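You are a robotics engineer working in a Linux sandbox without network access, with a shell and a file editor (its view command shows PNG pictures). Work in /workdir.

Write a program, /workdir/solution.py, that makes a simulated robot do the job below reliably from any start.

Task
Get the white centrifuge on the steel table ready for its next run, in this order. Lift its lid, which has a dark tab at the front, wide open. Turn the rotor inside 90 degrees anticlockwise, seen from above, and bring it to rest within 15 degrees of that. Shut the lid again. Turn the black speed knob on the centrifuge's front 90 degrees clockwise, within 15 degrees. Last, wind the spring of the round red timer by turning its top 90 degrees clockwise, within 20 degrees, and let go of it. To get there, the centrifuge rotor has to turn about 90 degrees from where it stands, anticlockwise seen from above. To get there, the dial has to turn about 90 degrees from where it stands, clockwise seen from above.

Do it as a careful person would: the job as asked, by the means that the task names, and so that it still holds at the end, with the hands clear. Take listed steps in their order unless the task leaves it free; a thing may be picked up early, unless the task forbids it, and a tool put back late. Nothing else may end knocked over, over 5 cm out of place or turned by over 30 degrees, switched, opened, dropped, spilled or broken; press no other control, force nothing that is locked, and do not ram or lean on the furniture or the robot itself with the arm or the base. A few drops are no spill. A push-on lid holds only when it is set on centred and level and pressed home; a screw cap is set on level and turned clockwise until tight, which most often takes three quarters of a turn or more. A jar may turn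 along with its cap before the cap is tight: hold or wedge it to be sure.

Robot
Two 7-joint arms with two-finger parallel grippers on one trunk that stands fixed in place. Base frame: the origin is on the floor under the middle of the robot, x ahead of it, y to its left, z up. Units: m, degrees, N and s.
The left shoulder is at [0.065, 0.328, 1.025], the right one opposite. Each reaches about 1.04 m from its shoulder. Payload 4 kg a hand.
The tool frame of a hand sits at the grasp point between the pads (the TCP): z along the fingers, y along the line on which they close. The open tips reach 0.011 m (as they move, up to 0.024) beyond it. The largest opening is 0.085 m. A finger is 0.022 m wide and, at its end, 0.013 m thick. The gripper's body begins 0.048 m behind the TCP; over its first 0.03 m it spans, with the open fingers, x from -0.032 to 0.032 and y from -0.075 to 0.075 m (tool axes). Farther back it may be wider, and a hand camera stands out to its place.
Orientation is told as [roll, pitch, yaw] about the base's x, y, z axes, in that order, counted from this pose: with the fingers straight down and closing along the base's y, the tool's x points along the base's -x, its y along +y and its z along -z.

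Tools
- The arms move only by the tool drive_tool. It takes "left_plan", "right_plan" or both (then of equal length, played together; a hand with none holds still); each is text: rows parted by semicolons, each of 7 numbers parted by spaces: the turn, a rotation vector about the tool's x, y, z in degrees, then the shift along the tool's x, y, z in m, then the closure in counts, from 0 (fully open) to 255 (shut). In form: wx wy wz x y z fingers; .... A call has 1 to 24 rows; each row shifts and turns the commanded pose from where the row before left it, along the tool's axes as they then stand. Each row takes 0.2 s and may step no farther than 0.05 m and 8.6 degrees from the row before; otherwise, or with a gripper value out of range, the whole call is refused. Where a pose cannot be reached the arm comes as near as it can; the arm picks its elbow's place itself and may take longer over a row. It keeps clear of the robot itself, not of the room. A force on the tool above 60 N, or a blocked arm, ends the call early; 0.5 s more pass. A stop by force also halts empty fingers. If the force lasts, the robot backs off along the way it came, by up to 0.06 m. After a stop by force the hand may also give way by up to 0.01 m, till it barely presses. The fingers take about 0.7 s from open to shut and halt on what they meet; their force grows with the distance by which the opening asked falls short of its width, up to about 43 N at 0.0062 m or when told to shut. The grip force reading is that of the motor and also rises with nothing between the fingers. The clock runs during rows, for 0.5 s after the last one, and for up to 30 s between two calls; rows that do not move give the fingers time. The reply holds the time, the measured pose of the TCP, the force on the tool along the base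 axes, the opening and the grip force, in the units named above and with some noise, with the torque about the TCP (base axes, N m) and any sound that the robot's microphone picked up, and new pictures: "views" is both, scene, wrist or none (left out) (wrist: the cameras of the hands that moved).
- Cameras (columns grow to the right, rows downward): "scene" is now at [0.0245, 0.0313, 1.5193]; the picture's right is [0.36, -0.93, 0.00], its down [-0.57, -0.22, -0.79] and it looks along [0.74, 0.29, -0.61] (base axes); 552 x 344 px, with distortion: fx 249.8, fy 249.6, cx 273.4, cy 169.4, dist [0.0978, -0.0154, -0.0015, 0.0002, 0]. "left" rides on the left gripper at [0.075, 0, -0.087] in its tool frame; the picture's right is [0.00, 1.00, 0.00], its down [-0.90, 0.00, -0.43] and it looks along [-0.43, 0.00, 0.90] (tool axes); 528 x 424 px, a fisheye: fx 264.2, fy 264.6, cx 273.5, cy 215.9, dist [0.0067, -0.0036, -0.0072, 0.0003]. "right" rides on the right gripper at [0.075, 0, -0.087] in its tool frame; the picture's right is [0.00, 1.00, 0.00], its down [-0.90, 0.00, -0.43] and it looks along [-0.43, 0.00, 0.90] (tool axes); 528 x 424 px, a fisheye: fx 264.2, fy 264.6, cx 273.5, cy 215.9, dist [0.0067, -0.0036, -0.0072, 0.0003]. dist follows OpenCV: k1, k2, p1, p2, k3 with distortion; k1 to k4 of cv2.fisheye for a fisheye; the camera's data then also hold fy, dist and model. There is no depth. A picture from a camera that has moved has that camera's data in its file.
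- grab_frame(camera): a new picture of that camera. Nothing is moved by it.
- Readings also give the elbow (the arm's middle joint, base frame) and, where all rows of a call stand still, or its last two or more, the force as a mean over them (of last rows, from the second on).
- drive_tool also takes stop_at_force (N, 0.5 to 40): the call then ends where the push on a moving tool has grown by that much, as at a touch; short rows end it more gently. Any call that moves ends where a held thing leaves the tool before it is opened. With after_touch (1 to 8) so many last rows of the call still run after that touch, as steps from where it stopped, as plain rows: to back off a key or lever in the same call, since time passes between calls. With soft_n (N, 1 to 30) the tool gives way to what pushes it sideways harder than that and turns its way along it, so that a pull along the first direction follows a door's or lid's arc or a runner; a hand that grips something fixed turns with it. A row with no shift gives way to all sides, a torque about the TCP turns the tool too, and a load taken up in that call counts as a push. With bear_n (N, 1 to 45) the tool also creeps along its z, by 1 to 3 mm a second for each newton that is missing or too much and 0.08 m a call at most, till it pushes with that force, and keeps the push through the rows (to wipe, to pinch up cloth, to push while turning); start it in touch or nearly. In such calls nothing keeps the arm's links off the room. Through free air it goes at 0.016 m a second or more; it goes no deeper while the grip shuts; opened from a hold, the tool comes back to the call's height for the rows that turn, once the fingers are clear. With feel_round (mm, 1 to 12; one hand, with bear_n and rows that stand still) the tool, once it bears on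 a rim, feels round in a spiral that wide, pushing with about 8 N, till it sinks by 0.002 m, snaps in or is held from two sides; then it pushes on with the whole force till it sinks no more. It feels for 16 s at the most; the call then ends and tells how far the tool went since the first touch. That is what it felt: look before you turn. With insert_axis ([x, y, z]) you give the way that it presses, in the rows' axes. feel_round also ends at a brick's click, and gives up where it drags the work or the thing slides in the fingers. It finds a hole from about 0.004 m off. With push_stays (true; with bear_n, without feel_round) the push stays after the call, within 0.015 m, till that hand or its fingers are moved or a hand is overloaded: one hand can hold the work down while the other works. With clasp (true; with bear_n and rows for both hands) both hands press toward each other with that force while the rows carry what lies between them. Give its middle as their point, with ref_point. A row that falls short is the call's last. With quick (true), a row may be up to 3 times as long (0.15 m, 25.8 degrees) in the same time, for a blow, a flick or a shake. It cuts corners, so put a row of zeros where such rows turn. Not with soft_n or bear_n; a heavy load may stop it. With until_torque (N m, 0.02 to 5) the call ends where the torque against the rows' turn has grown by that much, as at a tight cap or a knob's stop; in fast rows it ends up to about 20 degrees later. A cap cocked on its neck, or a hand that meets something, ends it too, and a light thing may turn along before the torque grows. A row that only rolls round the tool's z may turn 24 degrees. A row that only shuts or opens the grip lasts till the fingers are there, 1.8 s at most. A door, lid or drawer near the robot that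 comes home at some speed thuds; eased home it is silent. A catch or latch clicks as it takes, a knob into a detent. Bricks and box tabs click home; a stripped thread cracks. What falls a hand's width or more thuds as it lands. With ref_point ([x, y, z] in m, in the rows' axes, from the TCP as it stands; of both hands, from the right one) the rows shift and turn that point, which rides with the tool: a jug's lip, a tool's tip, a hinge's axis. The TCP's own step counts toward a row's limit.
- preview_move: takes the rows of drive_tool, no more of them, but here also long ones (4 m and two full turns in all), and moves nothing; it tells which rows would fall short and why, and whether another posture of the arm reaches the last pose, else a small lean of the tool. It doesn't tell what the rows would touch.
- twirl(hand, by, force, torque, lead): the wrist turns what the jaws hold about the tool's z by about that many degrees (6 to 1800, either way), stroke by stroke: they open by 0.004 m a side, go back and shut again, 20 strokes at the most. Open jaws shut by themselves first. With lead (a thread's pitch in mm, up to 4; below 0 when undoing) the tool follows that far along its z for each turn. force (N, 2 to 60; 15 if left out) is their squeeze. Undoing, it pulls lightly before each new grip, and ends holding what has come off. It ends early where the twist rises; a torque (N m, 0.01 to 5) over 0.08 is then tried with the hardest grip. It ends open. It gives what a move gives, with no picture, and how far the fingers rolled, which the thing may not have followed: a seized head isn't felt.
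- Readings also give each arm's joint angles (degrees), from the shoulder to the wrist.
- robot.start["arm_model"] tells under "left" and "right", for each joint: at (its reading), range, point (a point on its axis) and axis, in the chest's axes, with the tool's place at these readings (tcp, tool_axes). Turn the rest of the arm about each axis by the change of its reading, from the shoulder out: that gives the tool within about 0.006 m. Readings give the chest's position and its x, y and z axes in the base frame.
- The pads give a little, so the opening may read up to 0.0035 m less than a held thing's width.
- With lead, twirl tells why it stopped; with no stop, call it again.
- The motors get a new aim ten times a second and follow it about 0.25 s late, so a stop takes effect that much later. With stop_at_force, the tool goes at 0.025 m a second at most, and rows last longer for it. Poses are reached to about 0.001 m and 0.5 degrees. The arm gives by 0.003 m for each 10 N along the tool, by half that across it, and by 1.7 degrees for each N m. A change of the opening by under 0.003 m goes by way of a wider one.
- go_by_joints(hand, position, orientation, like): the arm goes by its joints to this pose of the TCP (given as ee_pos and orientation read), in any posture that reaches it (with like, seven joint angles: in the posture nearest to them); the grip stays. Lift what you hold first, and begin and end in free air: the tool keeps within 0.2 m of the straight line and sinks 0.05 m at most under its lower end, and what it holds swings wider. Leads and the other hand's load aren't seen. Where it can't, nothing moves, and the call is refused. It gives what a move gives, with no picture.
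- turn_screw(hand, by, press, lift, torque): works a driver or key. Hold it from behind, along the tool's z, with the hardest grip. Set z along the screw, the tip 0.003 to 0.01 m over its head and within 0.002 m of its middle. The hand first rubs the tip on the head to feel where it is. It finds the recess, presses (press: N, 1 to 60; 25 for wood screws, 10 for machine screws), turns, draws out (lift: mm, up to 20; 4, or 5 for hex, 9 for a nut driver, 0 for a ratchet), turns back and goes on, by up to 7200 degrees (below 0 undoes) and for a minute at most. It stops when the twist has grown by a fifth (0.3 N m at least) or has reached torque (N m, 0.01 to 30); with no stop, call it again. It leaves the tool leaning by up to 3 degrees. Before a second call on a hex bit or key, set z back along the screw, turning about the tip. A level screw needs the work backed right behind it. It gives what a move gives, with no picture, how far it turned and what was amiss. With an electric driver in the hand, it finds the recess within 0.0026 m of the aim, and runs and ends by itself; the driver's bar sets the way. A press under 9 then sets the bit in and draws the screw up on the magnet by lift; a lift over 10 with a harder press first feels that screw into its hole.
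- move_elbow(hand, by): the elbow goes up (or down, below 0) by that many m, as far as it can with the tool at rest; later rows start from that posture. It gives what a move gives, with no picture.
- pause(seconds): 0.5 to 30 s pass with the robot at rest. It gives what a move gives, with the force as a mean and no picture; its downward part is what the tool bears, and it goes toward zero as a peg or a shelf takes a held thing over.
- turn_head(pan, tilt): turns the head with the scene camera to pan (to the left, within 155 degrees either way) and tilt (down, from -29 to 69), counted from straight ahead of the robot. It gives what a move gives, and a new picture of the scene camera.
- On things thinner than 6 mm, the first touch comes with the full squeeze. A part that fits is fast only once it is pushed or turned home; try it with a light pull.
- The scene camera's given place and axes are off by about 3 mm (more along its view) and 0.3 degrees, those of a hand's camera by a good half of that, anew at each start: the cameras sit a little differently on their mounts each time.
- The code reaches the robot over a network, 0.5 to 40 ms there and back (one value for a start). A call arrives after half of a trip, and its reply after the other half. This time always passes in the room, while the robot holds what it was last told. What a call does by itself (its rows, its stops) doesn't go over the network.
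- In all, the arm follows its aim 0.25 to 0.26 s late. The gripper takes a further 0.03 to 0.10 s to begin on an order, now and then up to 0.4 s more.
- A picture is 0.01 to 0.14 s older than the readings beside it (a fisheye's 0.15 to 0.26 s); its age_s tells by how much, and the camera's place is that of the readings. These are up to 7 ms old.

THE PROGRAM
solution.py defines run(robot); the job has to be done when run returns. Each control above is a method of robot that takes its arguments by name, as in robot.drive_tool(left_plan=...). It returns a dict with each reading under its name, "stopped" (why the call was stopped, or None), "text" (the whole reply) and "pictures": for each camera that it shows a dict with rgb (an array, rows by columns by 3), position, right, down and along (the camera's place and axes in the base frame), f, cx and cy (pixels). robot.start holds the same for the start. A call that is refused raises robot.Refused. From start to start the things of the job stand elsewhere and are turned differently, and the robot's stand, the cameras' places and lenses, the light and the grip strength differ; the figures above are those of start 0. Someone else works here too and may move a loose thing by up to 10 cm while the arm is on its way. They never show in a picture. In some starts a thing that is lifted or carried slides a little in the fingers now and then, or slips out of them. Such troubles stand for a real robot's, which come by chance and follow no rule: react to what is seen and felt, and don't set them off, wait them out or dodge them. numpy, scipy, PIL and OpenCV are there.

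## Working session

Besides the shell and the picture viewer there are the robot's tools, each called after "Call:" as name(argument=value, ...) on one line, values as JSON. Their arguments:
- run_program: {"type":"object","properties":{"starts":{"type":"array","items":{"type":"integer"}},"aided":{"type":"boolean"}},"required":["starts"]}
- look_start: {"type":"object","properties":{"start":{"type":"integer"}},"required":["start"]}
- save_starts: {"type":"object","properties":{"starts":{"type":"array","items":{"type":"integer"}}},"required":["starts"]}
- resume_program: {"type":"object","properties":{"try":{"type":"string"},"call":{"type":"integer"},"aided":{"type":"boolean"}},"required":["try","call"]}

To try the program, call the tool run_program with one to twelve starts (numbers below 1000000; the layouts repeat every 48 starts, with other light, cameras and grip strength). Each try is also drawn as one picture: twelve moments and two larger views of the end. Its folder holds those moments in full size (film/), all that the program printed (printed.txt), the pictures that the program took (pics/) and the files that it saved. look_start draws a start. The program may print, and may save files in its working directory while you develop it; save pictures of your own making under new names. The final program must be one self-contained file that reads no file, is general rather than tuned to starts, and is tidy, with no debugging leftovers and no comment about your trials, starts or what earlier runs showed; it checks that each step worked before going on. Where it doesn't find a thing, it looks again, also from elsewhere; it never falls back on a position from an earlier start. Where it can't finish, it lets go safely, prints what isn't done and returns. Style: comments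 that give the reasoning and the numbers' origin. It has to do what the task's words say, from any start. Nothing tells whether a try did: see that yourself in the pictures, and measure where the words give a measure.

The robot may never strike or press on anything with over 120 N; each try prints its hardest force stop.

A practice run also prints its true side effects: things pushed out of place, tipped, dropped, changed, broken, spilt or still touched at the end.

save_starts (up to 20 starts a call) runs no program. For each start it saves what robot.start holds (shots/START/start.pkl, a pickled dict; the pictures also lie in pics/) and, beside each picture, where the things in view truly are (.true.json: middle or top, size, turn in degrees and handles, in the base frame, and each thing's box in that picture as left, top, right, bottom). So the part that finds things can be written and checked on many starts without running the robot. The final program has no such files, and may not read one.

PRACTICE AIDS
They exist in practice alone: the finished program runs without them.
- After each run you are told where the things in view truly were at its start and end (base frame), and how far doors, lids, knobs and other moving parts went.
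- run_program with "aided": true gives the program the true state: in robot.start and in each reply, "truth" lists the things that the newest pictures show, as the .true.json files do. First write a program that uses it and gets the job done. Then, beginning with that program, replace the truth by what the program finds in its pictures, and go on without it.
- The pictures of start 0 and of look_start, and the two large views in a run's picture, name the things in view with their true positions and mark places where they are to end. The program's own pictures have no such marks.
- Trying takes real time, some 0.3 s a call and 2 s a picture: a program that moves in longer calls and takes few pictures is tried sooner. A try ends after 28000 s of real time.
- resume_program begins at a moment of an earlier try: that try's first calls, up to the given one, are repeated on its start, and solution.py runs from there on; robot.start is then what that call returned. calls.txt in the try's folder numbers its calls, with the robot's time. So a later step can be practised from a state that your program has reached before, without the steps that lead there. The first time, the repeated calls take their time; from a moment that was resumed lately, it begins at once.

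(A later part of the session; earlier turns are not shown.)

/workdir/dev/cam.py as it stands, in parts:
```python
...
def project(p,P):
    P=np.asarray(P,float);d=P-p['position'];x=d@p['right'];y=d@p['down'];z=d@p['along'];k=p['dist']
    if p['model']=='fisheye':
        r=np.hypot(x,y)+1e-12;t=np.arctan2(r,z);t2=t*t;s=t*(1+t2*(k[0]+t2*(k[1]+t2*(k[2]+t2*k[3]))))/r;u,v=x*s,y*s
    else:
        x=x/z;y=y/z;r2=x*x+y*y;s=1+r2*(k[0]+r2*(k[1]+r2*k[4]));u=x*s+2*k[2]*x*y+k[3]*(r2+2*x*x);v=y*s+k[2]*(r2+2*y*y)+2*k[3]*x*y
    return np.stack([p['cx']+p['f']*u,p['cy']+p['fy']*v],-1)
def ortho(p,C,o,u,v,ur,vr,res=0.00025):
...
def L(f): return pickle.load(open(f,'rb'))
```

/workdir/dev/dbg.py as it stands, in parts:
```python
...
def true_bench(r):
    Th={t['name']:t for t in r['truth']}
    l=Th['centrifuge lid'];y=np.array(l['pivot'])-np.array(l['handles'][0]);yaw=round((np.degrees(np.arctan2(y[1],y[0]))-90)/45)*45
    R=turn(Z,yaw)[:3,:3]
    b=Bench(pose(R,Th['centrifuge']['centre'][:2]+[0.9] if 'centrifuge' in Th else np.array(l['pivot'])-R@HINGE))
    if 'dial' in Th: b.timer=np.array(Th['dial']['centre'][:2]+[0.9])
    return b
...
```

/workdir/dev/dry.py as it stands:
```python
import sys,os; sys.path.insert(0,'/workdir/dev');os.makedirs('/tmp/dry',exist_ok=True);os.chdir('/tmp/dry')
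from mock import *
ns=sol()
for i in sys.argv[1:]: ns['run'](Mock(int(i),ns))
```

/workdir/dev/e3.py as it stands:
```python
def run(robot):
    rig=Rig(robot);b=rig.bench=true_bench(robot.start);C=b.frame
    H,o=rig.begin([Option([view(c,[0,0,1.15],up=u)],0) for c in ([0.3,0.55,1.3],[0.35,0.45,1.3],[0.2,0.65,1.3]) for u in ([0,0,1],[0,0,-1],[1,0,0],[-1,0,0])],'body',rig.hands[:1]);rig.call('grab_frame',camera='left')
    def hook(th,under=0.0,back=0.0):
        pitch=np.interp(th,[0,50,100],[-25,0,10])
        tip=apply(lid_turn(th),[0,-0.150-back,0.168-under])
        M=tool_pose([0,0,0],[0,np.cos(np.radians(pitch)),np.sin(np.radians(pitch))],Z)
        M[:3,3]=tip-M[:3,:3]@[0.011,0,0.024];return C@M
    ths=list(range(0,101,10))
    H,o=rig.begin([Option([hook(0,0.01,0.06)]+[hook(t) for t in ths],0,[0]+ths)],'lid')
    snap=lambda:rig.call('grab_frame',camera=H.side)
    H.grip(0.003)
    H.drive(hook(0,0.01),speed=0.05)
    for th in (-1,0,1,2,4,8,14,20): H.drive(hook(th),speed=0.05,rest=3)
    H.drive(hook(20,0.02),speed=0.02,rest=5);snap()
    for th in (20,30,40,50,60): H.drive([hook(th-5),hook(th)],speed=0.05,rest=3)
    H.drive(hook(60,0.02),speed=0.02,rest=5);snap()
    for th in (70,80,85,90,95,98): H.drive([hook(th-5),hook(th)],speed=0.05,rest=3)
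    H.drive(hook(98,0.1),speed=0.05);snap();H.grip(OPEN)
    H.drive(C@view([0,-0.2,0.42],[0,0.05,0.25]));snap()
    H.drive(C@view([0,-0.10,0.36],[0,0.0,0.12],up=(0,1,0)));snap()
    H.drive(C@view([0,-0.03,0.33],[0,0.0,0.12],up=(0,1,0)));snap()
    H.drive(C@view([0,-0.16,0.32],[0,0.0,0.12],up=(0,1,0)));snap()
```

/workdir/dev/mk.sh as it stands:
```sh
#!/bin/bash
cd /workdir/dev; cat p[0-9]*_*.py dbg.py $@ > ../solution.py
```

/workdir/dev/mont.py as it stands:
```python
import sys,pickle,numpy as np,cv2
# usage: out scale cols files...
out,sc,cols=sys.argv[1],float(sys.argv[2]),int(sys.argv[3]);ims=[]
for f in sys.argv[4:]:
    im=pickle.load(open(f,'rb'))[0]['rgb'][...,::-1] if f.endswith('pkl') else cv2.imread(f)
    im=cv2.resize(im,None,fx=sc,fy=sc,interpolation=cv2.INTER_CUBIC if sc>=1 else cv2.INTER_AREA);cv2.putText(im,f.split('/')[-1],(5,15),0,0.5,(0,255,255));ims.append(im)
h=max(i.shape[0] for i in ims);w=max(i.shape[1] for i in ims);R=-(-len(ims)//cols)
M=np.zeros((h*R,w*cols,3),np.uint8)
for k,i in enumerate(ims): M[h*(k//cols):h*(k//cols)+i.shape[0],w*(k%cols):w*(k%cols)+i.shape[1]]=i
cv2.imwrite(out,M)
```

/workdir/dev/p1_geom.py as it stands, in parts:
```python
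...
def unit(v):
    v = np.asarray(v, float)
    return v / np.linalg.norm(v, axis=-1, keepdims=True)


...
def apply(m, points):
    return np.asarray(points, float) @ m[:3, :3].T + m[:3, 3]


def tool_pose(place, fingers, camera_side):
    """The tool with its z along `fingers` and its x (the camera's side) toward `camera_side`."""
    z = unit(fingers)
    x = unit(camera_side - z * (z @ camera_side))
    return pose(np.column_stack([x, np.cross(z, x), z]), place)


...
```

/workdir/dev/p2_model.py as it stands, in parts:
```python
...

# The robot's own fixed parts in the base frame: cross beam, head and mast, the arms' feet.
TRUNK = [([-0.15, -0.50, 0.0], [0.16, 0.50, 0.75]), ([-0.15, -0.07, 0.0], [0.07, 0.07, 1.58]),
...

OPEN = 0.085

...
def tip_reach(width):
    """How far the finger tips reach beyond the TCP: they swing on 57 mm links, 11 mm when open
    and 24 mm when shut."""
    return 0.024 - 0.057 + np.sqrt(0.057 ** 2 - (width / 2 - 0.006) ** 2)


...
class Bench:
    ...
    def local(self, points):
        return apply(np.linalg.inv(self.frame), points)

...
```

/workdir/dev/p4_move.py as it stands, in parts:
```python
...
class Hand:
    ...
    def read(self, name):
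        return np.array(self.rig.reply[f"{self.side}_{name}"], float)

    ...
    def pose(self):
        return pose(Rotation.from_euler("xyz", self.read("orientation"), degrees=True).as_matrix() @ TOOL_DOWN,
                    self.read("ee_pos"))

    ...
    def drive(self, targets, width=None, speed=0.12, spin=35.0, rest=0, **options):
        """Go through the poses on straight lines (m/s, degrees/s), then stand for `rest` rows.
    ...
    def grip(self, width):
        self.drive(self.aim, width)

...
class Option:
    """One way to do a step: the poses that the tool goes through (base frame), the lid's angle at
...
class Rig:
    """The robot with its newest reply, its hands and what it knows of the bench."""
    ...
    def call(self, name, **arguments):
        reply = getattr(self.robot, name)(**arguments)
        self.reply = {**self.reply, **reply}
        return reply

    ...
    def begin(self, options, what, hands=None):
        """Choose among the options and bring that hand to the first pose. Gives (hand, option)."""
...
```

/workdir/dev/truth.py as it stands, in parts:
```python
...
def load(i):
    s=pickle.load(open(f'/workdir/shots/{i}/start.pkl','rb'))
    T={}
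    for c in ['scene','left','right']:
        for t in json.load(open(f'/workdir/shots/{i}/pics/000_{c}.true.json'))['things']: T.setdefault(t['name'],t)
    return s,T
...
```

Call:
run_program(starts=[1], aided=true)

```text
start 1: the program crashed; ended at 32 s after 20 calls; force stops 0; side effects: centrifuge lid is still touched; picture: runs/012_start1/film.png
truly, at the start (base frame, m): centrifuge lid middle [0.707, 0.141, 1.076], turned to -0.0 degrees (shut 0.0, open 100.0); centrifuge speed knob middle [0.623, 0.015, 0.932], turned to 0.0 degrees (shut 0.0, open 270.0); dial middle [0.789, -0.175, 0.948], turned to 0.0 degrees (shut 0.0, open 355.0); centrifuge middle [0.709, 0.143, 0.98], turned -45.0 degrees
truly, at the end (base frame, m): centrifuge lid middle [0.709, 0.143, 1.096], turned to 8.2 degrees (shut 0.0, open 100.0); centrifuge rotor middle [0.709, 0.143, 0.991], turned to -0.0 degrees (shut 0.0, open 180.0); centrifuge speed knob middle [0.623, 0.015, 0.932], turned to 0.0 degrees (shut 0.0, open 270.0); dial middle [0.789, -0.175, 0.948], turned to 0.0 degrees (shut 0.0, open 355.0); centrifuge middle [0.709, 0.143, 0.98], turned -45.0 degrees
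truly, parts that move: centrifuge lid turns from 0 (shut) to 100 (open) degrees: -0 at the start, -0 to 8.2 on the way, 8.2 at the end; centrifuge speed knob turns from 0 (shut) to 270 (open) degrees: 0 at the start, 0 to 0 on the way, 0 at the end; dial turns from 0 (shut) to 355 (open) degrees: 0 at the start, 0 to 0 on the way, 0 at the end; centrifuge rotor turns from 0 (shut) to 180 (open) degrees: -0 at the start, -0 to -0 on the way, -0 at the end
-0.7  0.1] M [-0.01  0.01  0.02] w85.2 g0 [55, 17, 43, 128, -125, 43, 136]  {'lid': -0.0, 'knob': 0.0, 'dial': 0.0, 'timer': ([0.789, -0.175], -79.0, 0)}
#12 dr r t21 [  -0.2 -236.8  158.2] F [-0.6  0.9  0.5] M [0.03 0.03 0.  ] w2.2 g0 [56, 17, 43, 128, -126, 42, 137]  {'lid': -0.0, 'knob': 0.0, 'dial': 0.0, 'timer': ([0.789, -0.175], -79.0, 0)}
#13 dr r t23 [  -0.8 -175.6  158.4] F [-0.3 -0.1  0.4] M [ 0.01  0.   -0.02] w2.2 g0 [56, 23, 41, 118, -126, 40, 130]  {'lid': -0.0, 'knob': 0.0, 'dial': 0.0, 'timer': ([0.789, -0.175], -79.0, 0)}
#14 dr r t24 [  -0.2 -176.3  162.6] F [-0.3 -0.4 -0.2] M [ 0.02 -0.01  0.03] w2.2 g0 [56, 23, 41, 118, -125, 39, 130]  {'lid': -0.0, 'knob': 0.0, 'dial': 0.0, 'timer': ([0.789, -0.175], -79.0, 0)}
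#15 dr r t26 [   0.  -176.6  167.8] F [ 1.2 -0.9 -1.6] M [-0.01 -0.01  0.02] w2.2 g0 [56, 22, 41, 118, -124, 38, 128]  {'lid': 0.6, 'knob': -0.0, 'dial': 0.0, 'timer': ([0.789, -0.175], -79.0, 0)}
#16 dr r t27 [  -0.7 -176.1  171.5] F [ 1.1 -1.9 -2. ] M [-0.01 -0.   -0.03] w2.0 g0 [56, 22, 41, 118, -125, 38, 129]  {'lid': 1.4, 'knob': -0.0, 'dial': 0.0, 'timer': ([0.789, -0.175], -79.0, 0)}
#17 dr r t29 [  -0.6 -176.1  177.3] F [-0.6 -0.2 -0.8] M [-0.05  0.01  0.01] w0.0 g26 [56, 21, 41, 117, -124, 38, 129]  {'lid': 2.5, 'knob': 0.0, 'dial': 0.0, 'timer': ([0.789, -0.175], -79.0, 0)}
#18 dr r t30 [  -0.4 -175.4  185.7] F [ 0.1 -0.7 -1.9] M [0.03 0.   0.  ] w0.0 g29 [56, 21, 41, 117, -125, 38, 129]  {'lid': 4.2, 'knob': 0.0, 'dial': 0.0, 'timer': ([0.789, -0.175], -79.0, 0)}
#19 dr r t32 [  -0.5 -172.3  205.4] F [-0.8 -0.4 -1.5] M [-0.    0.01  0.  ] w2.2 g0 [56, 19, 41, 116, -125, 38, 129]  stopped in row 5 (right hand): the held thing left the tool; the commanded pose is now the measured one {'lid': 8.2, 'knob': 0.0, 'dial': 0.0, 'timer': ([0.789, -0.175], -79.0, 0)}
Traceback (most recent call last):
  File "solution.py", line 494, in run
    for th in (-1,0,1,2,4,8,14,20): H.drive(hook(th),speed=0.05,rest=3)
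                                    ~~~~~~~^^^^^^^^^^^^^^^^^^^^^^^^^^^^
  File "solution.py", line 320, in drive
    raise Trouble(reply["stopped"] or f"the {self.side} arm fell short")
<run_path>.Trouble: stopped in row 5 (right hand): the held thing left the tool; the commanded pose is now the measured one
```

```bash
cd /workdir; python3 dev/mont.py /tmp/m.png 1.5 1 $(ls runs/012_start1/s0*.pkl | head -1); python3 -c "
import pickle,glob;p=pickle.load(open(sorted(glob.glob('runs/012_start1/s0*.pkl'))[0],'rb'))[0];print({k:v for k,v in p.items() if k!='rgb'})"; sed -i 's/H.grip(0.003)/H.grip(0.025)/' dev/e3.py; dev/mk.sh e3.py
```

```text
{'position': array([0.3511, 0.45  , 1.2993]), 'right': array([-0.7888,  0.6147, -0.003 ]), 'down': array([ 0.1604,  0.2012, -0.9664]), 'along': array([-0.5933, -0.7627, -0.2573]), 'f': 264.2, 'cx': 273.5, 'cy': 215.9, 'fy': 264.6, 'dist': array([ 0.0067, -0.0036, -0.0072,  0.0003]), 'model': 'fisheye', 'age_s': 0.232}
```

View /tmp/m.png

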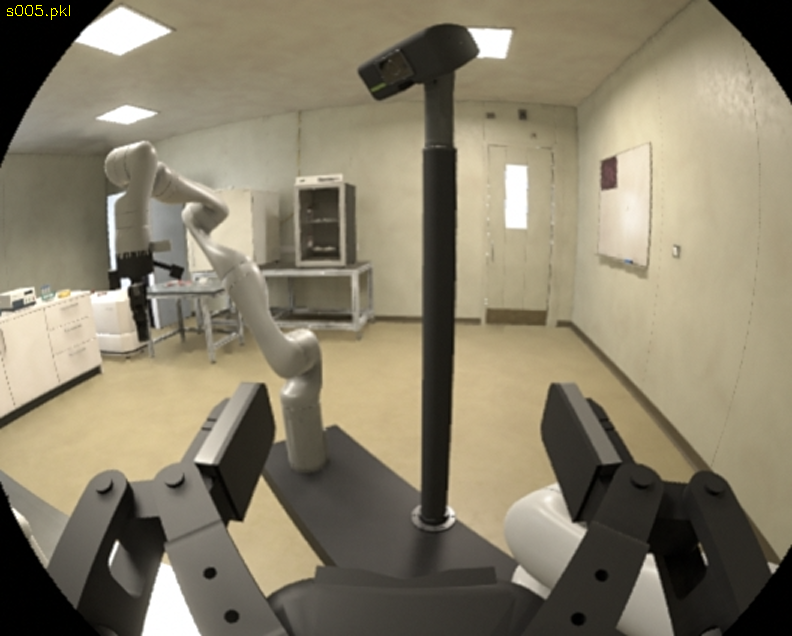

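Call:
run_program(starts=[1], aided=true)

```text
start 1: the program ran to its end; ended at 76 s after 48 calls; force stops 0; side effects: none; picture: runs/013_start1/film.png
truly, at the start (base frame, m): centrifuge lid middle [0.707, 0.141, 1.076], turned to -0.0 degrees (shut 0.0, open 100.0); centrifuge speed knob middle [0.623, 0.015, 0.932], turned to 0.0 degrees (shut 0.0, open 270.0); dial middle [0.789, -0.175, 0.948], turned to 0.0 degrees (shut 0.0, open 355.0); centrifuge middle [0.709, 0.143, 0.98], turned -45.0 degrees
truly, at the end (base frame, m): centrifuge lid middle [0.831, 0.265, 1.199], turned to 100.0 degrees (shut 0.0, open 100.0); centrifuge rotor middle [0.709, 0.143, 0.991], turned to -0.0 degrees (shut 0.0, open 180.0); centrifuge speed knob middle [0.623, 0.015, 0.932], turned to 0.0 degrees (shut 0.0, open 270.0); dial middle [0.789, -0.175, 0.948], turned to 0.0 degrees (shut 0.0, open 355.0); centrifuge middle [0.709, 0.143, 0.98], turned -45.0 degrees; centrifuge power button middle [0.665, -0.019, 0.926], slid to -0.0 (shut 0.0, open 0.002); lab timer middle [0.789, -0.175, 0.917], turned -79.0 degrees; centrifuge cord middle [0.846, 0.385, 0.943]
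truly, parts that move: centrifuge lid turns from 0 (shut) to 100 (open) degrees: -0 at the start, -0 to 100 on the way, 100 at the end; centrifuge speed knob turns from 0 (shut) to 270 (open) degrees: 0 at the start, 0 to 0 on the way, 0 at the end; dial turns from 0 (shut) to 355 (open) degrees: 0 at the start, 0 to 0 on the way, 0 at the end; centrifuge rotor turns from 0 (shut) to 180 (open) degrees: 0 at the start, 0 to 0 on the way, -0 at the end; centrifuge power button slides from 0 (shut) to 2 (open) mm: -0 at the start, -0 to -0 on the way, -0 at the end
0.04] w25.1 g1 [52, 34, 38, 76, -138, 35, 120]  {'lid': 71.0, 'knob': 0.0, 'dial': 0.0}
#32 dr r t56 [ -0.7  68.9 432. ] F [ 0.2 -0.4  0.4] M [ 0.02 -0.01 -0.04] w25.1 g0 [50, 40, 37, 63, -138, 30, 115]  {'lid': 81.3, 'knob': 0.0, 'dial': 0.0}
#33 dr r t58 [ -2.4  93.1 434.9] F [-0.3 -0.6 -0.7] M [0.01 0.02 0.01] w25.1 g0 [48, 44, 36, 57, -137, 28, 113]  {'lid': 86.4, 'knob': 0.0, 'dial': 0.0}
#34 dr r t60 [ -0.2 120.  435.7] F [ 0.3 -0.4  0.2] M [ 0.01 -0.04  0.  ] w25.1 g0 [46, 48, 35, 48, -136, 26, 109]  {'lid': 100.0, 'knob': 0.0, 'dial': 0.0}
#35 dr r t62 [ -0.4 144.2 433.9] F [0.1 0.1 0.9] M [-0.03 -0.01  0.01] w25.1 g0 [44, 53, 34, 39, -133, 22, 104]  {'lid': 100.0, 'knob': 0.0, 'dial': 0.0}
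#36 dr r t64 [ -0.1 155.6 431.7] F [ -2.1 -13.9  -3.4] M [-0.22 -0.01  0.06] w25.4 g2 [43, 56, 33, 34, -132, 21, 102]  {'lid': 100.0, 'knob': 0.0, 'dial': 0.0}
#37 dr r t66 [  0.8  59.9 445.5] F [-0.3 -0.3  0.2] M [-0.02 -0.01  0.01] w24.7 g0 [51, 40, 38, 66, -145, 34, 121]  {'lid': 100.0, 'knob': 0.0, 'dial': 0.0}
#38 snap right {'lid': 100.0, 'knob': 0.0, 'dial': 0.0}
#39 dr r t68 [  0.4  59.9 445.3] F [ 0.7 -0.7 -0.1] M [-0.03 -0.01  0.01] w85.4 g0 [51, 40, 38, 66, -145, 34, 121]  {'lid': 100.0, 'knob': 0.0, 'dial': 0.0}
#40 dr r t70 [  -1.1 -126.5  331.4] F [ 0.2 -0.5  0. ] M [0.01 0.03 0.03] w85.4 g0 [57, 17, 40, 106, -128, 36, 127]  {'lid': 100.0, 'knob': 0.0, 'dial': 0.0, 'timer': ([0.789, -0.175], -79.0, 0)}
#41 snap right {'lid': 100.0, 'rotor': -0.0, 'knob': 0.0, 'dial': 0.0, 'timer': ([0.789, -0.175], -79.0, 0)}
#42 dr r t72 [ -0.1 -85.8 245.8] F [ 0.1 -0.1  0.7] M [-0.04  0.01  0.01] w85.4 g0 [59, 31, 51, 75, -57, 48, 49]  {'lid': 100.0, 'rotor': -0.0, 'knob': 0.0, 'dial': 0.0, 'timer': ([0.789, -0.175], -79.0, 0)}
#43 snap right {'lid': 100.0, 'rotor': -0.0, 'knob': 0.0, 'dial': 0.0, 'timer': ([0.789, -0.175], -79.0, 0)}
#44 dr r t74 [ -0.8 -45.5 215. ] F [-0.4  0.4 -0.2] M [-0.    0.01 -0.02] w85.4 g0 [50, 46, 52, 44, -51, 72, 29]  {'lid': 100.0, 'rotor': -0.0, 'knob': 0.0, 'dial': 0.0, 'timer': ([0.789, -0.175], -79.0, 0)}
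#45 snap right {'lid': 100.0, 'rotor': -0.0, 'knob': 0.0, 'dial': 0.0, 'timer': ([0.789, -0.175], -79.0, 0)}
#46 dr r t76 [  -0.3 -115.4  215.2] F [-0.4 -0.1  0.4] M [-0.02 -0.01  0.05] w85.4 g0 [51, 23, 32, 102, -106, 28, 107]  {'lid': 100.0, 'rotor': -0.0, 'knob': 0.0, 'dial': 0.0, 'timer': ([0.789, -0.175], -79.0, 0)}
#47 snap right {'lid': 100.0, 'rotor': -0.0, 'knob': 0.0, 'dial': 0.0, 'timer': ([0.789, -0.175], -79.0, 0)}
```

```bash
cd /workdir; sed -n '13,32p' runs/013_start1/printed.txt | sed -E "s/, 'knob.*//; s/M \[.*\] +\{/{/"; python3 dev/mont.py /tmp/m.png 1.5 2 runs/013_start1/s0{41,43,45,47}.pkl; python3 -c "
import pickle
print([t for t in pickle.load(open('runs/013_start1/s045.pkl','rb'))[2] if 'rotor' in t['name']])
import numpy as np
# mast foot and head
p=pickle.load(open('runs/012_start1/s005.pkl','rb'))[0]
def ray(u,v):
    x=(u/1.5-p['cx'])/p['f'];y=(v/1.5-p['cy'])/p['f'];t=np.hypot(x,y);return p['along']*np.cos(t)+(p['right']*x+p['down']*y)/t*np.sin(t)
for u,v in [(434,518),(423,300),(455,300),(440,30),(360,70),(478,45),(440,80)]:
    d=ray(u,v);print((p['position']+d*(-p['position'][1]/d[1])).round(3))
for u,v in [(330,427),(262,452),(335,565),(510,570),(307,465)]:
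    d=ray(u,v);print((p['position']+d*((0.74-p['position'][2])/d[2])).round(3))
"
```

```text
#12 dr r t21 [   0.  -236.5  158. ] F [ 0.8 -0.2 -0.3] {'lid': -0.0
#13 dr r t23 [  -0.5 -176.   158.3] F [ 0.2 -1.1  0.8] {'lid': -0.0
#14 dr r t24 [  -0.5 -176.1  162.6] F [ 0.3  0.  -0.1] {'lid': -0.0
#15 dr r t26 [  -0.4 -176.4  167.7] F [-0.4 -0.1 -1.9] {'lid': 0.6
#16 dr r t27 [  -0.4 -176.4  171.4] F [-0.1  0.7 -2.3] {'lid': 1.3
#17 dr r t28 [  -0.5 -175.9  177.1] F [ 0.2 -0.2 -1.7] {'lid': 2.5
#18 dr r t30 [  -0.6 -175.4  185.7] F [-0.7 -1.  -1.8] {'lid': 4.2
#19 dr r t31 [  -0.4 -172.1  205.2] F [-0.1 -0.1 -2.4] {'lid': 8.2
#20 dr r t33 [   0.  -167.3  233.8] F [ 0.6 -0.4 -1.8] {'lid': 14.0
#21 dr r t34 [   0.1 -158.9  260.7] F [ 0.1  0.5 -1.7] {'lid': 19.8
#22 dr r t37 [   0.  -164.6  242.4] F [ 1.1 -1.2 -1.7] {'lid': 15.9
#23 snap right {'lid': 15.9, 'rotor': 0.0
#24 dr r t39 [   0.3 -156.8  259.9] F [ 0.3  0.1 -1.3] {'lid': 19.8, 'rotor': -0.0
#25 dr r t41 [  -0.6 -135.1  303. ] F [-0.4  0.6 -1.5] {'lid': 29.8, 'rotor': -0.0
#26 dr r t44 [   0.1 -104.   341.8] F [-0.1  0.6 -1.5] {'lid': 40.1, 'rotor': -0.0
#27 dr r t46 [  0.2 -69.7 374.5] F [-0.7 -1.   0. ] {'lid': 49.8, 'rotor': -0.0
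#28 dr r t48 [  0.5 -26.  402.8] F [-0.6 -0.2 -0.1] {'lid': 60.7, 'rotor': -0.0
#29 dr r t51 [ -0.8 -43.1 391.6] F [ 0.9 -1.3 -0.7] {'lid': 56.6, 'rotor': -0.0
#30 snap right {'lid': 56.6
#31 dr r t54 [ -0.3  20.1 420.5] F [ 0.7  0.  -0.7] {'lid': 71.0
[{'name': 'centrifuge rotor', 'centre': [0.709, 0.143, 0.991], 'moves': 'turns', 'axis': [0.0, 0.0, 1.0], 'pivot': [0.709, 0.143, 0.97], 'now': -0.0, 'shut_open': [0.0, 180.0]}]
[-0.058  0.     0.733]
[-0.023  0.     1.181]
[-0.091  0.     1.172]
[-0.06   0.     1.618]
[0.084 0.    1.509]
[-0.148  0.     1.618]
[-0.058  0.     1.525]
[-0.064 -0.455  0.74 ]
[ 0.15  -0.433  0.74 ]
[0.169 0.    0.74 ]
[-0.059  0.2    0.74 ]
[ 0.072 -0.317  0.74 ]
```

View /tmp/m.png

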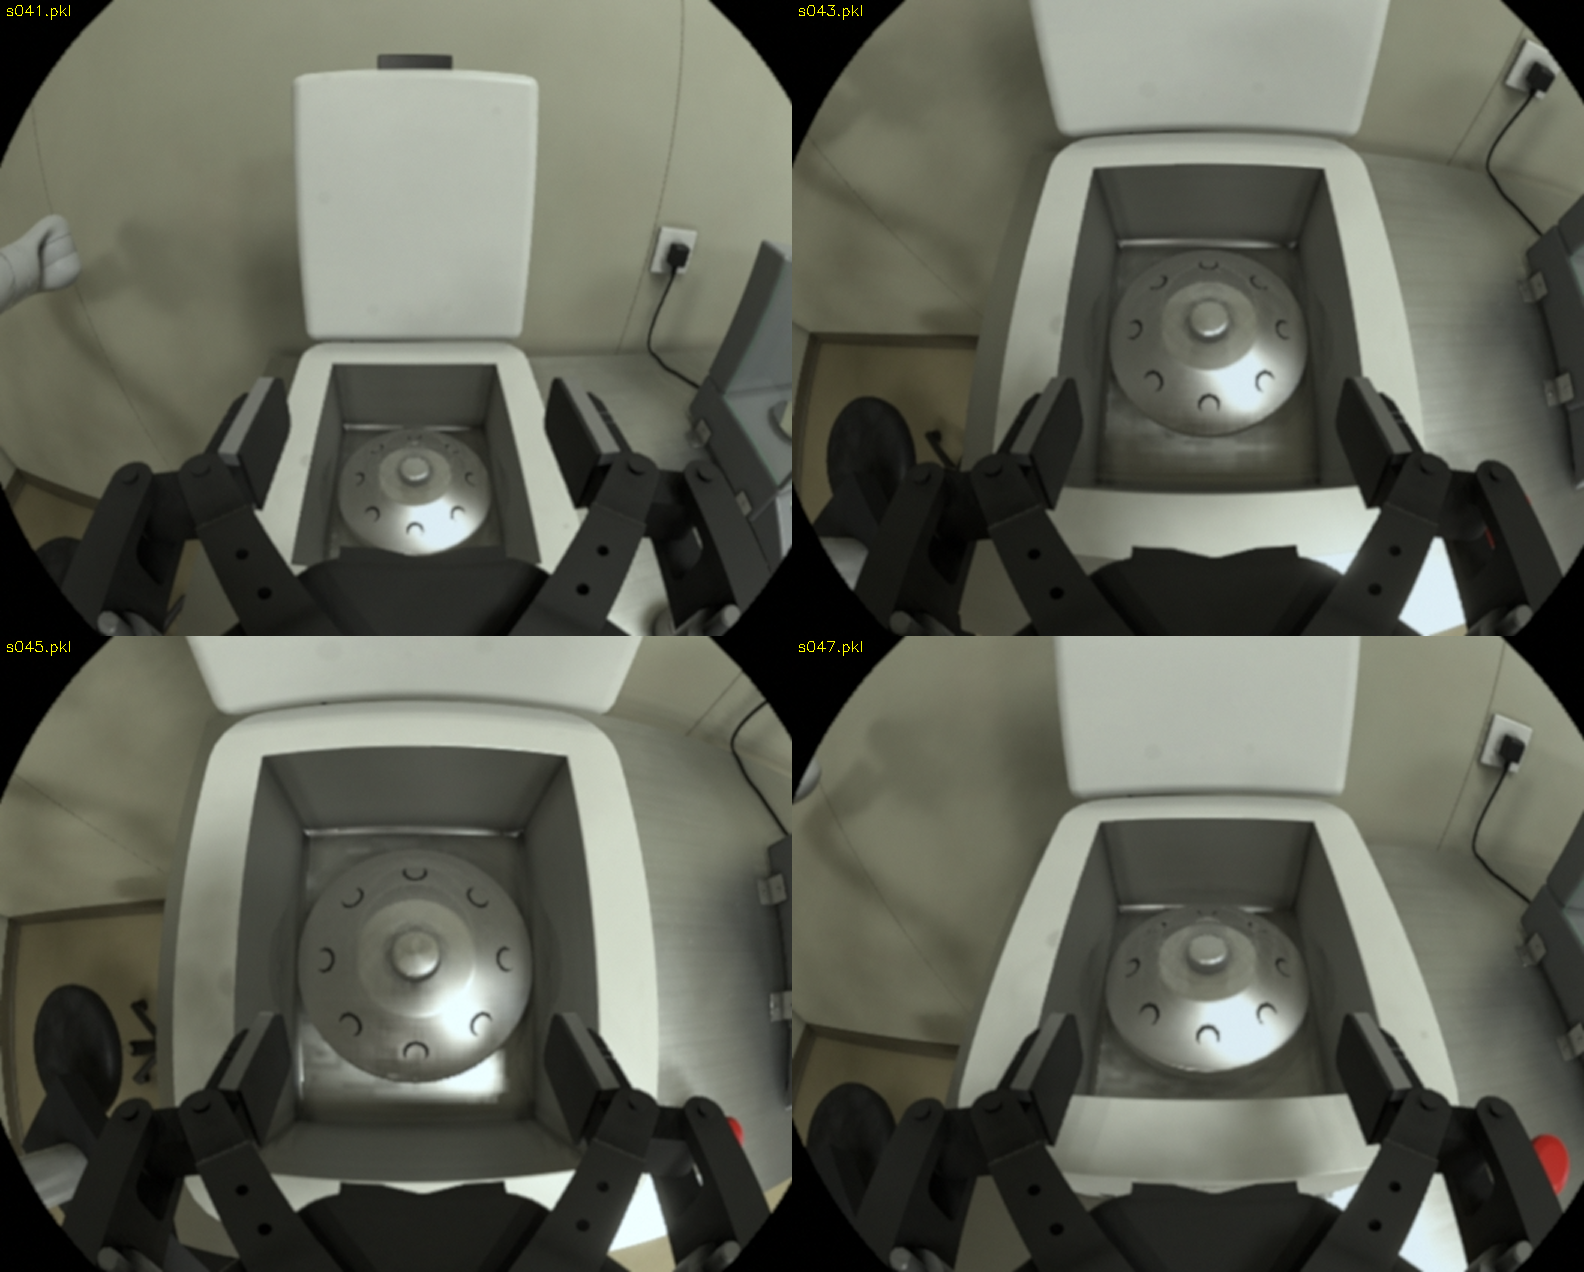

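```bash
cd /workdir; cat > /tmp/a.py <<'E'
import sys; sys.path.insert(0,'/workdir/dev')
from cam import *
from scipy.optimize import least_squares
d='runs/013_start1/'
P={n:L(d+'s0%d.pkl'%n) for n in (41,43,45,47)}
off={41:(0,0),43:(792,0),45:(0,636),47:(792,636)}
def tri(name,obs):
    def f(x): return np.concatenate([project(P[n][0],P[n][1][:3,:3]@x+P[n][1][:3,3])-((np.array(uv)-off[n]+0.5)/1.5-0.5) for n,uv in obs.items()])
    r=least_squares(f,[0,0,0.1]);print(name,(r.x*1e3).round(1),r.fun.round(1))
tri('hub',{41:(414,467),43:(1208,317),45:(416,953),47:(1207,948)})
tri('cav BL',{41:(333,364),43:(1094,168),45:(262,756),47:(1100,822)})
tri('cav BR',{41:(497,364),43:(1324,168),45:(568,756),47:(1314,822)})
tri('hole F',{41:(415,529),43:(1209,404),45:(415,1051),47:(1208,1036)})
tri('hole FL',{41:(372,514),43:(1154,381),45:(350,1025),47:(1149,1013)})
tri('hole L',{43:(1133,329),45:(324,959),47:(1131,968)})
tri('floor BL',{41:(343,428),43:(1119,243),45:(304,833),47:(1120,908)})
ims=[]
for n in (45,43,47):
    p,C,_=P[n];ims.append(ortho(p,C,[0,0,0.112],[1,0,0],[0,1,0],[-0.06,0.06],[-0.06,0.06],0.00025))
a=np.hstack(ims);ims=[]
for n in (45,43,47):
    p,C,_=P[n];ims.append(ortho(p,C,[0,0,0.16],[1,0,0],[0,1,0],[-0.15,0.15],[-0.16,0.16],0.000625))
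b=np.hstack(ims)
cv2.imwrite('/tmp/m.png',np.vstack([a[:,:1440],b[:,:1440]]))
E
python3 /tmp/a.py
```

```text
hub [ 3.800e+00 -1.000e-01  1.321e+02] [ 0.3  0.6 -1.2 -1.   0.6  0.4  0.2  0.1]
cav BL [-77.6 101.8 163.3] [ 0.3  0.5 -2.1 -0.9  0.8  0.5  0.9  0. ]
cav BR [ 88.  104.7 161.4] [-0.6  0.3 -1.1 -0.8  1.4  0.  -0.2  0.8]
hole F [  4.1 -51.1 111.9] [ 0.   0.8 -1.6 -1.3  1.4  0.5 -0.1  0.1]
hole FL [-31.6 -36.8 113.7] [ 0.4  0.1 -1.9 -1.   1.1  0.5  0.3  0.4]
hole L [-47.4  -0.  111. ] [-1.3 -0.8  1.   0.4  0.1  0.3]
floor BL [-75.1  97.5  72.7] [ 1.2 -0.6 -2.2 -1.   1.2  0.6 -0.2  0.7]
```

View /tmp/m.png

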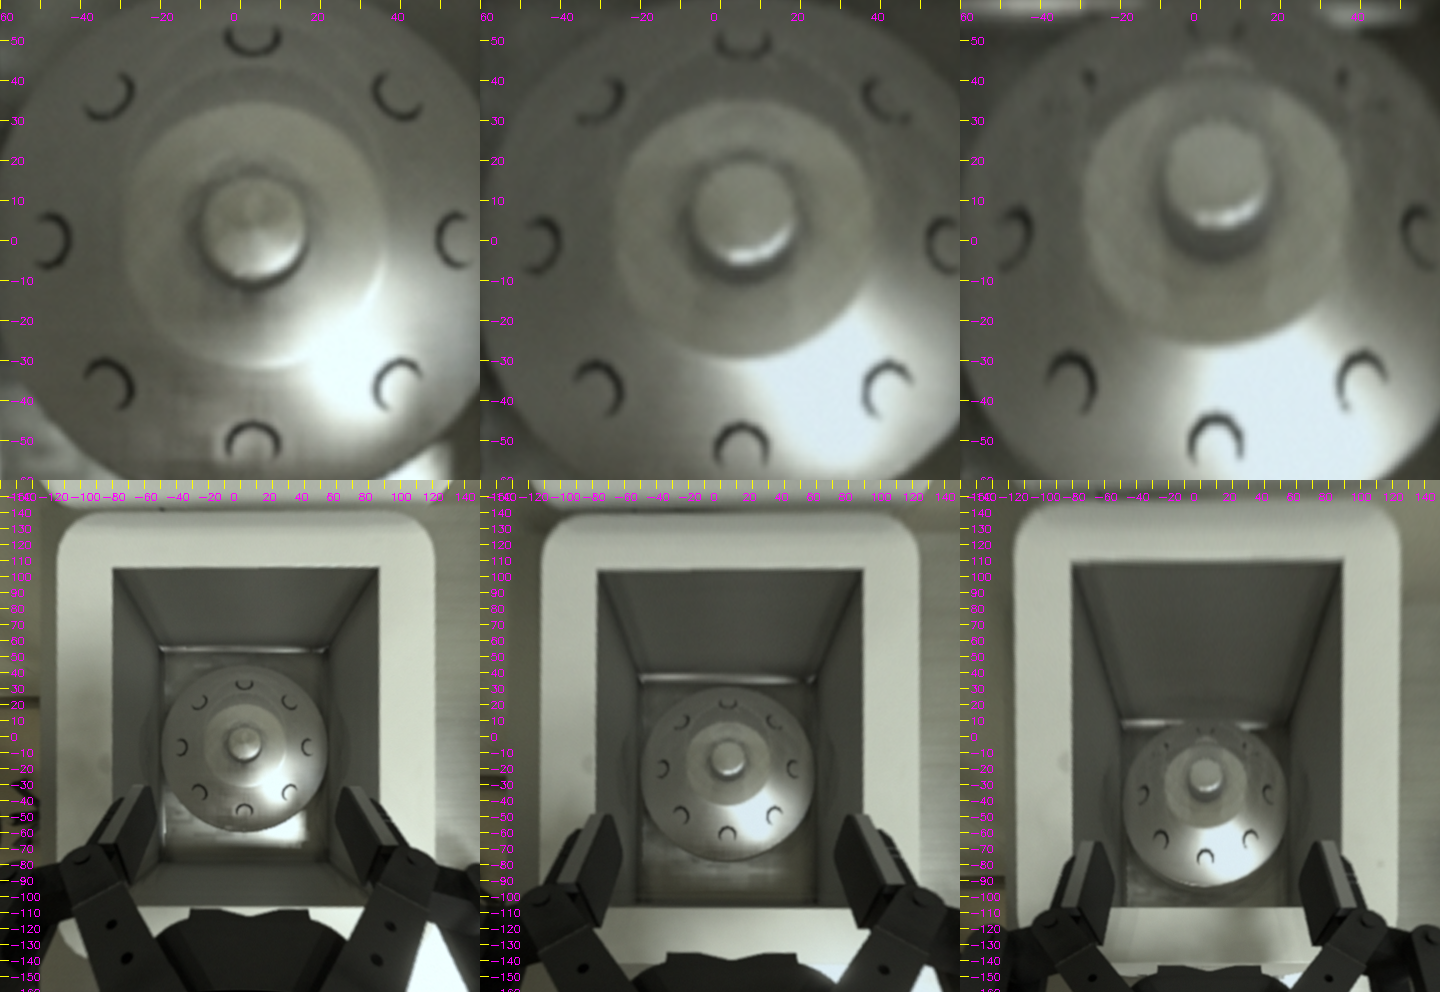

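```bash
cd /workdir; python3 - <<'E'
s=open('dev/p2_model.py').read()
a=s.index("TRUNK =");b=s.index("OPEN = 0.085")
s=s[:a]+"""TRUNK = [([-0.10, -0.47, 0.00], [0.17, 0.47, 0.75]), ([-0.10, -0.04, 0.00], [-0.02, 0.04, 1.50]),
         ([-0.12, -0.10, 1.47], [0.06, 0.10, 1.63]),
         ([0.01, 0.28, 0.00], [0.11, 0.38, 1.08]), ([0.01, -0.38, 0.00], [0.11, -0.28, 1.08])]

"""+s[b:]
s=s.replace("cross beam, head and mast, the arms' feet","cross beam, mast, head, the arms' feet")
open('dev/p2_model.py','w').write(s)
E
cat > dev/e4.py <<'E'
def run(robot):
    rig=Rig(robot);b=rig.bench=true_bench(robot.start);C=b.frame;w=0.012
    def at(p,pitch,t):
        M=tool_pose([0,0,0],[0,np.cos(np.radians(pitch)),np.sin(np.radians(pitch))],unit([0,1,1]) if pitch<-60 else Z)
        M[:3,3]=np.array(p)-M[:3,:3]@[t,0,tip_reach(w)];return C@M
    H,o=rig.begin([Option([at([0,-0.22,0.18],-45,0.011),at([0,-0.16,0.08],-45,0.011),at([0,-0.1,0.2],-45,0.011)],0)],'lid',rig.hands[:1])
    H.grip(w)
    def probe(name,p,d,pitch,t,far=0.012):
        p=np.array(p);d=np.array(d,float)
        H.drive(at(p-d*0.03,pitch,t),speed=0.08);H.drive(at(p-d*0.006,pitch,t),speed=0.05)
        ok=H.drive(at(p+d*far,pitch,t),speed=0.005,stop_at_force=2)
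        rig.call('pause',seconds=0.6);F=C[:3,:3].T@H.read('contact_force')
        print('PROBE',name,ok,(b.local(apply(H.pose(),[t,0,tip_reach(w)]))*1e3).round(1),F.round(1))
        H.drive(at(p-d*0.03,pitch,t),speed=0.08)
    for z in (0.187,0.183,0.178,0.172,0.166,0.158,0.10): probe('front z%g'%z,[-0.07,-0.143,z],Y,-45,0.011)
    H.drive(at([0,-0.20,0.172],-45,0.011))
    probe('tab front',[0,-0.159,0.171],Y,-45,0.011)
    H.drive(at([0,-0.19,0.22],-45,0.011))
    probe('tab top',[0,-0.156,0.174],-Z,-70,-0.011+0.0)
    H.drive(at([0,-0.16,0.24],-60,-0.011))
    probe('lid top',[0,-0.10,0.188],-Z,-45,-0.011)
    H.drive(at([0,-0.22,0.24],-45,0.011));H.drive(at([0.03,-0.2,0.06],-45,0.011))
    probe('knob face',[0.03,-0.158,0.032],Y,-45,0.011)
    H.drive(at([-0.04,-0.2,0.06],-45,0.011))
    probe('table',[-0.04,-0.2,0.0],-Z,-45,-0.011)
E
dev/mk.sh e4.py; python3 dev/dry.py 22 | tail -2
```

```text
PROBE table True [ -40.  -199.2  -12.2] [ 0.3 -0.3  0.4]
#72 dr l t107 [ -40.  -208.4   54.5] F [ 0.3 -0.3  0.4] M [-0.01  0.01 -0.01] w85.2 g0 [19, 37, -70, 125, 85, 80, -136]   
```

Call:
run_program(starts=[22], aided=true)

```text
start 22: the program ran to its end; ended at 94 s after 72 calls; force stops 0; side effects: none; picture: runs/014_start22/film.png
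truly, at the start (base frame, m): centrifuge lid middle [0.599, 0.0, 1.076], turned to -0.0 degrees (shut 0.0, open 100.0); centrifuge speed knob middle [0.451, -0.03, 0.932], turned to 0.0 degrees (shut 0.0, open 270.0); dial middle [0.409, -0.178, 0.948], turned to 0.0 degrees (shut 0.0, open 355.0); lab timer middle [0.409, -0.178, 0.917], turned 64.0 degrees; centrifuge power button middle [0.457, -0.084, 0.926], slid to -0.0 (shut 0.0, open 0.002); lab balance tare button middle [0.501, -0.61, 0.961], slid to -0.0 (shut 0.0, open 0.002); lab balance side door middle [0.62, -0.651, 1.092], slid to 0.0 (shut 0.0, open 0.108); centrifuge middle [0.602, 0.0, 0.98], turned -90.0 degrees
truly, at the end (base frame, m): centrifuge lid middle [0.599, 0.0, 1.076], turned to -0.0 degrees (shut 0.0, open 100.0); centrifuge speed knob middle [0.451, -0.03, 0.932], turned to 0.0 degrees (shut 0.0, open 270.0); dial middle [0.409, -0.178, 0.948], turned to 0.0 degrees (shut 0.0, open 355.0); centrifuge power button middle [0.457, -0.084, 0.926], slid to -0.0 (shut 0.0, open 0.002); centrifuge middle [0.602, 0.0, 0.98], turned -90.0 degrees; lab timer middle [0.409, -0.178, 0.917], turned 64.0 degrees; lab balance tare button middle [0.501, -0.61, 0.961], slid to -0.0 (shut 0.0, open 0.002); lab balance side door middle [0.62, -0.651, 1.092], slid to 0.0 (shut 0.0, open 0.108)
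truly, parts that move: centrifuge lid turns from 0 (shut) to 100 (open) degrees: -0 at the start, -0 to -0 on the way, -0 at the end; centrifuge speed knob turns from 0 (shut) to 270 (open) degrees: 0 at the start, 0 to 0 on the way, 0 at the end; dial turns from 0 (shut) to 355 (open) degrees: 0 at the start, 0 to 0 on the way, 0 at the end; centrifuge power button slides from 0 (shut) to 2 (open) mm: -0 at the start, -0 to -0 on the way, -0 at the end; lab balance tare button slides from 0 (shut) to 2 (open) mm: -0 at the start, -0 to -0 on the way, -0 at the end; lab balance side door slides from 0 (shut) to 108 (open) mm: 0 at the start, 0 to 0 on the way, 0 at the end
]  {'lid': -0.0, 'knob': 0.0, 'dial': 0.0, 'timer': ([0.409, -0.178], 64.0, 0)}
#62 dr l t81 [  30.1 -211.8   39.9] F [-0.5  0.5  0.7] M [-0.02  0.01  0.01] w11.8 g0 [33, 40, -59, 115, 85, 79, -134]  {'lid': -0.0, 'knob': 0.0, 'dial': 0.0, 'timer': ([0.409, -0.178], 64.0, 0)}
#63 dr l t82 [  29.9 -187.8   41. ] F [-0.1  0.7 -0.1] M [-0.01  0.   -0.05] w11.8 g0 [30, 41, -59, 113, 87, 78, -132]  {'lid': -0.0, 'knob': 0.0, 'dial': 0.0, 'timer': ([0.409, -0.178], 64.0, 0)}
#64 dr l t84 [  30.9 -184.    41.4] F [-0.5 -0.1 -0.1] M [-0.01 -0.02  0.01] w11.8 g0 [30, 41, -59, 113, 87, 77, -131]  stopped in row 6 (left hand): the force on the tool changed by as much as was asked; the commanded pose now lies on the row's line, as far along as the tool got {'lid': -0.0, 'knob': 0.0, 'dial': 0.0, 'timer': ([0.409, -0.178], 64.0, 0)}
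#65 pause {'seconds': 0.6} {'lid': -0.0, 'knob': 0.0, 'dial': 0.0, 'timer': ([0.409, -0.178], 64.0, 0)}
PROBE knob face False [  31.  -159.2   32.3] [0.1 0.9 0.9]
#66 dr l t86 [  29.5 -213.    40.7] F [ 1.1  0.2 -0.2] M [ 0.01  0.02 -0.07] w11.8 g0 [34, 40, -59, 115, 85, 79, -135]  {'lid': -0.0, 'knob': 0.0, 'dial': 0.0, 'timer': ([0.409, -0.178], 64.0, 0)}
#67 dr l t88 [ -40.2 -225.4   70.3] F [-1.4  0.8  0.4] M [-0.02 -0.01  0.02] w11.8 g0 [23, 29, -66, 125, 80, 74, -134]  {'lid': -0.0, 'knob': 0.0, 'dial': 0.0, 'timer': ([0.409, -0.178], 64.0, 0)}
#68 dr l t89 [ -40.4 -209.4   55. ] F [ 0.3  0.1 -1.3] M [-0.03  0.04  0.  ] w11.8 g0 [23, 32, -63, 125, 84, 73, -135]  {'lid': -0.0, 'knob': 0.0, 'dial': 0.0, 'timer': ([0.409, -0.178], 64.0, 0)}
#69 dr l t90 [ -40.8 -208.9   30.7] F [-0.2  0.3  0.5] M [ 0.01 -0.   -0.02] w11.8 g0 [25, 36, -61, 127, 88, 74, -140]  {'lid': -0.0, 'knob': 0.0, 'dial': 0.0, 'timer': ([0.409, -0.178], 64.0, 0)}
#70 dr l t92 [ -40.7 -209.7   24.8] F [ 0.6 -0.6 -0.1] M [ 0.02  0.03 -0.01] w11.8 g0 [26, 36, -61, 127, 88, 74, -141]  stopped in row 9 (left hand): the force on the tool changed by as much as was asked; the commanded pose now lies on the row's line, as far along as the tool got {'lid': -0.0, 'knob': 0.0, 'dial': 0.0, 'timer': ([0.409, -0.178], 64.0, 0)}
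#71 pause {'seconds': 0.6} {'lid': -0.0, 'knob': 0.0, 'dial': 0.0, 'timer': ([0.409, -0.178], 64.0, 0)}
PROBE table False [ -40.6 -200.4    0.1] [-0.5 -0.2  0.6]
#72 dr l t94 [ -39.6 -208.7   54.3] F [-0.1  0.7  0. ] M [ 0.02 -0.    0.  ] w11.8 g0 [23, 32, -63, 125, 84, 74, -135]  {'lid': -0.0, 'knob': 0.0, 'dial': 0.0, 'timer': ([0.409, -0.178], 64.0, 0)}
```

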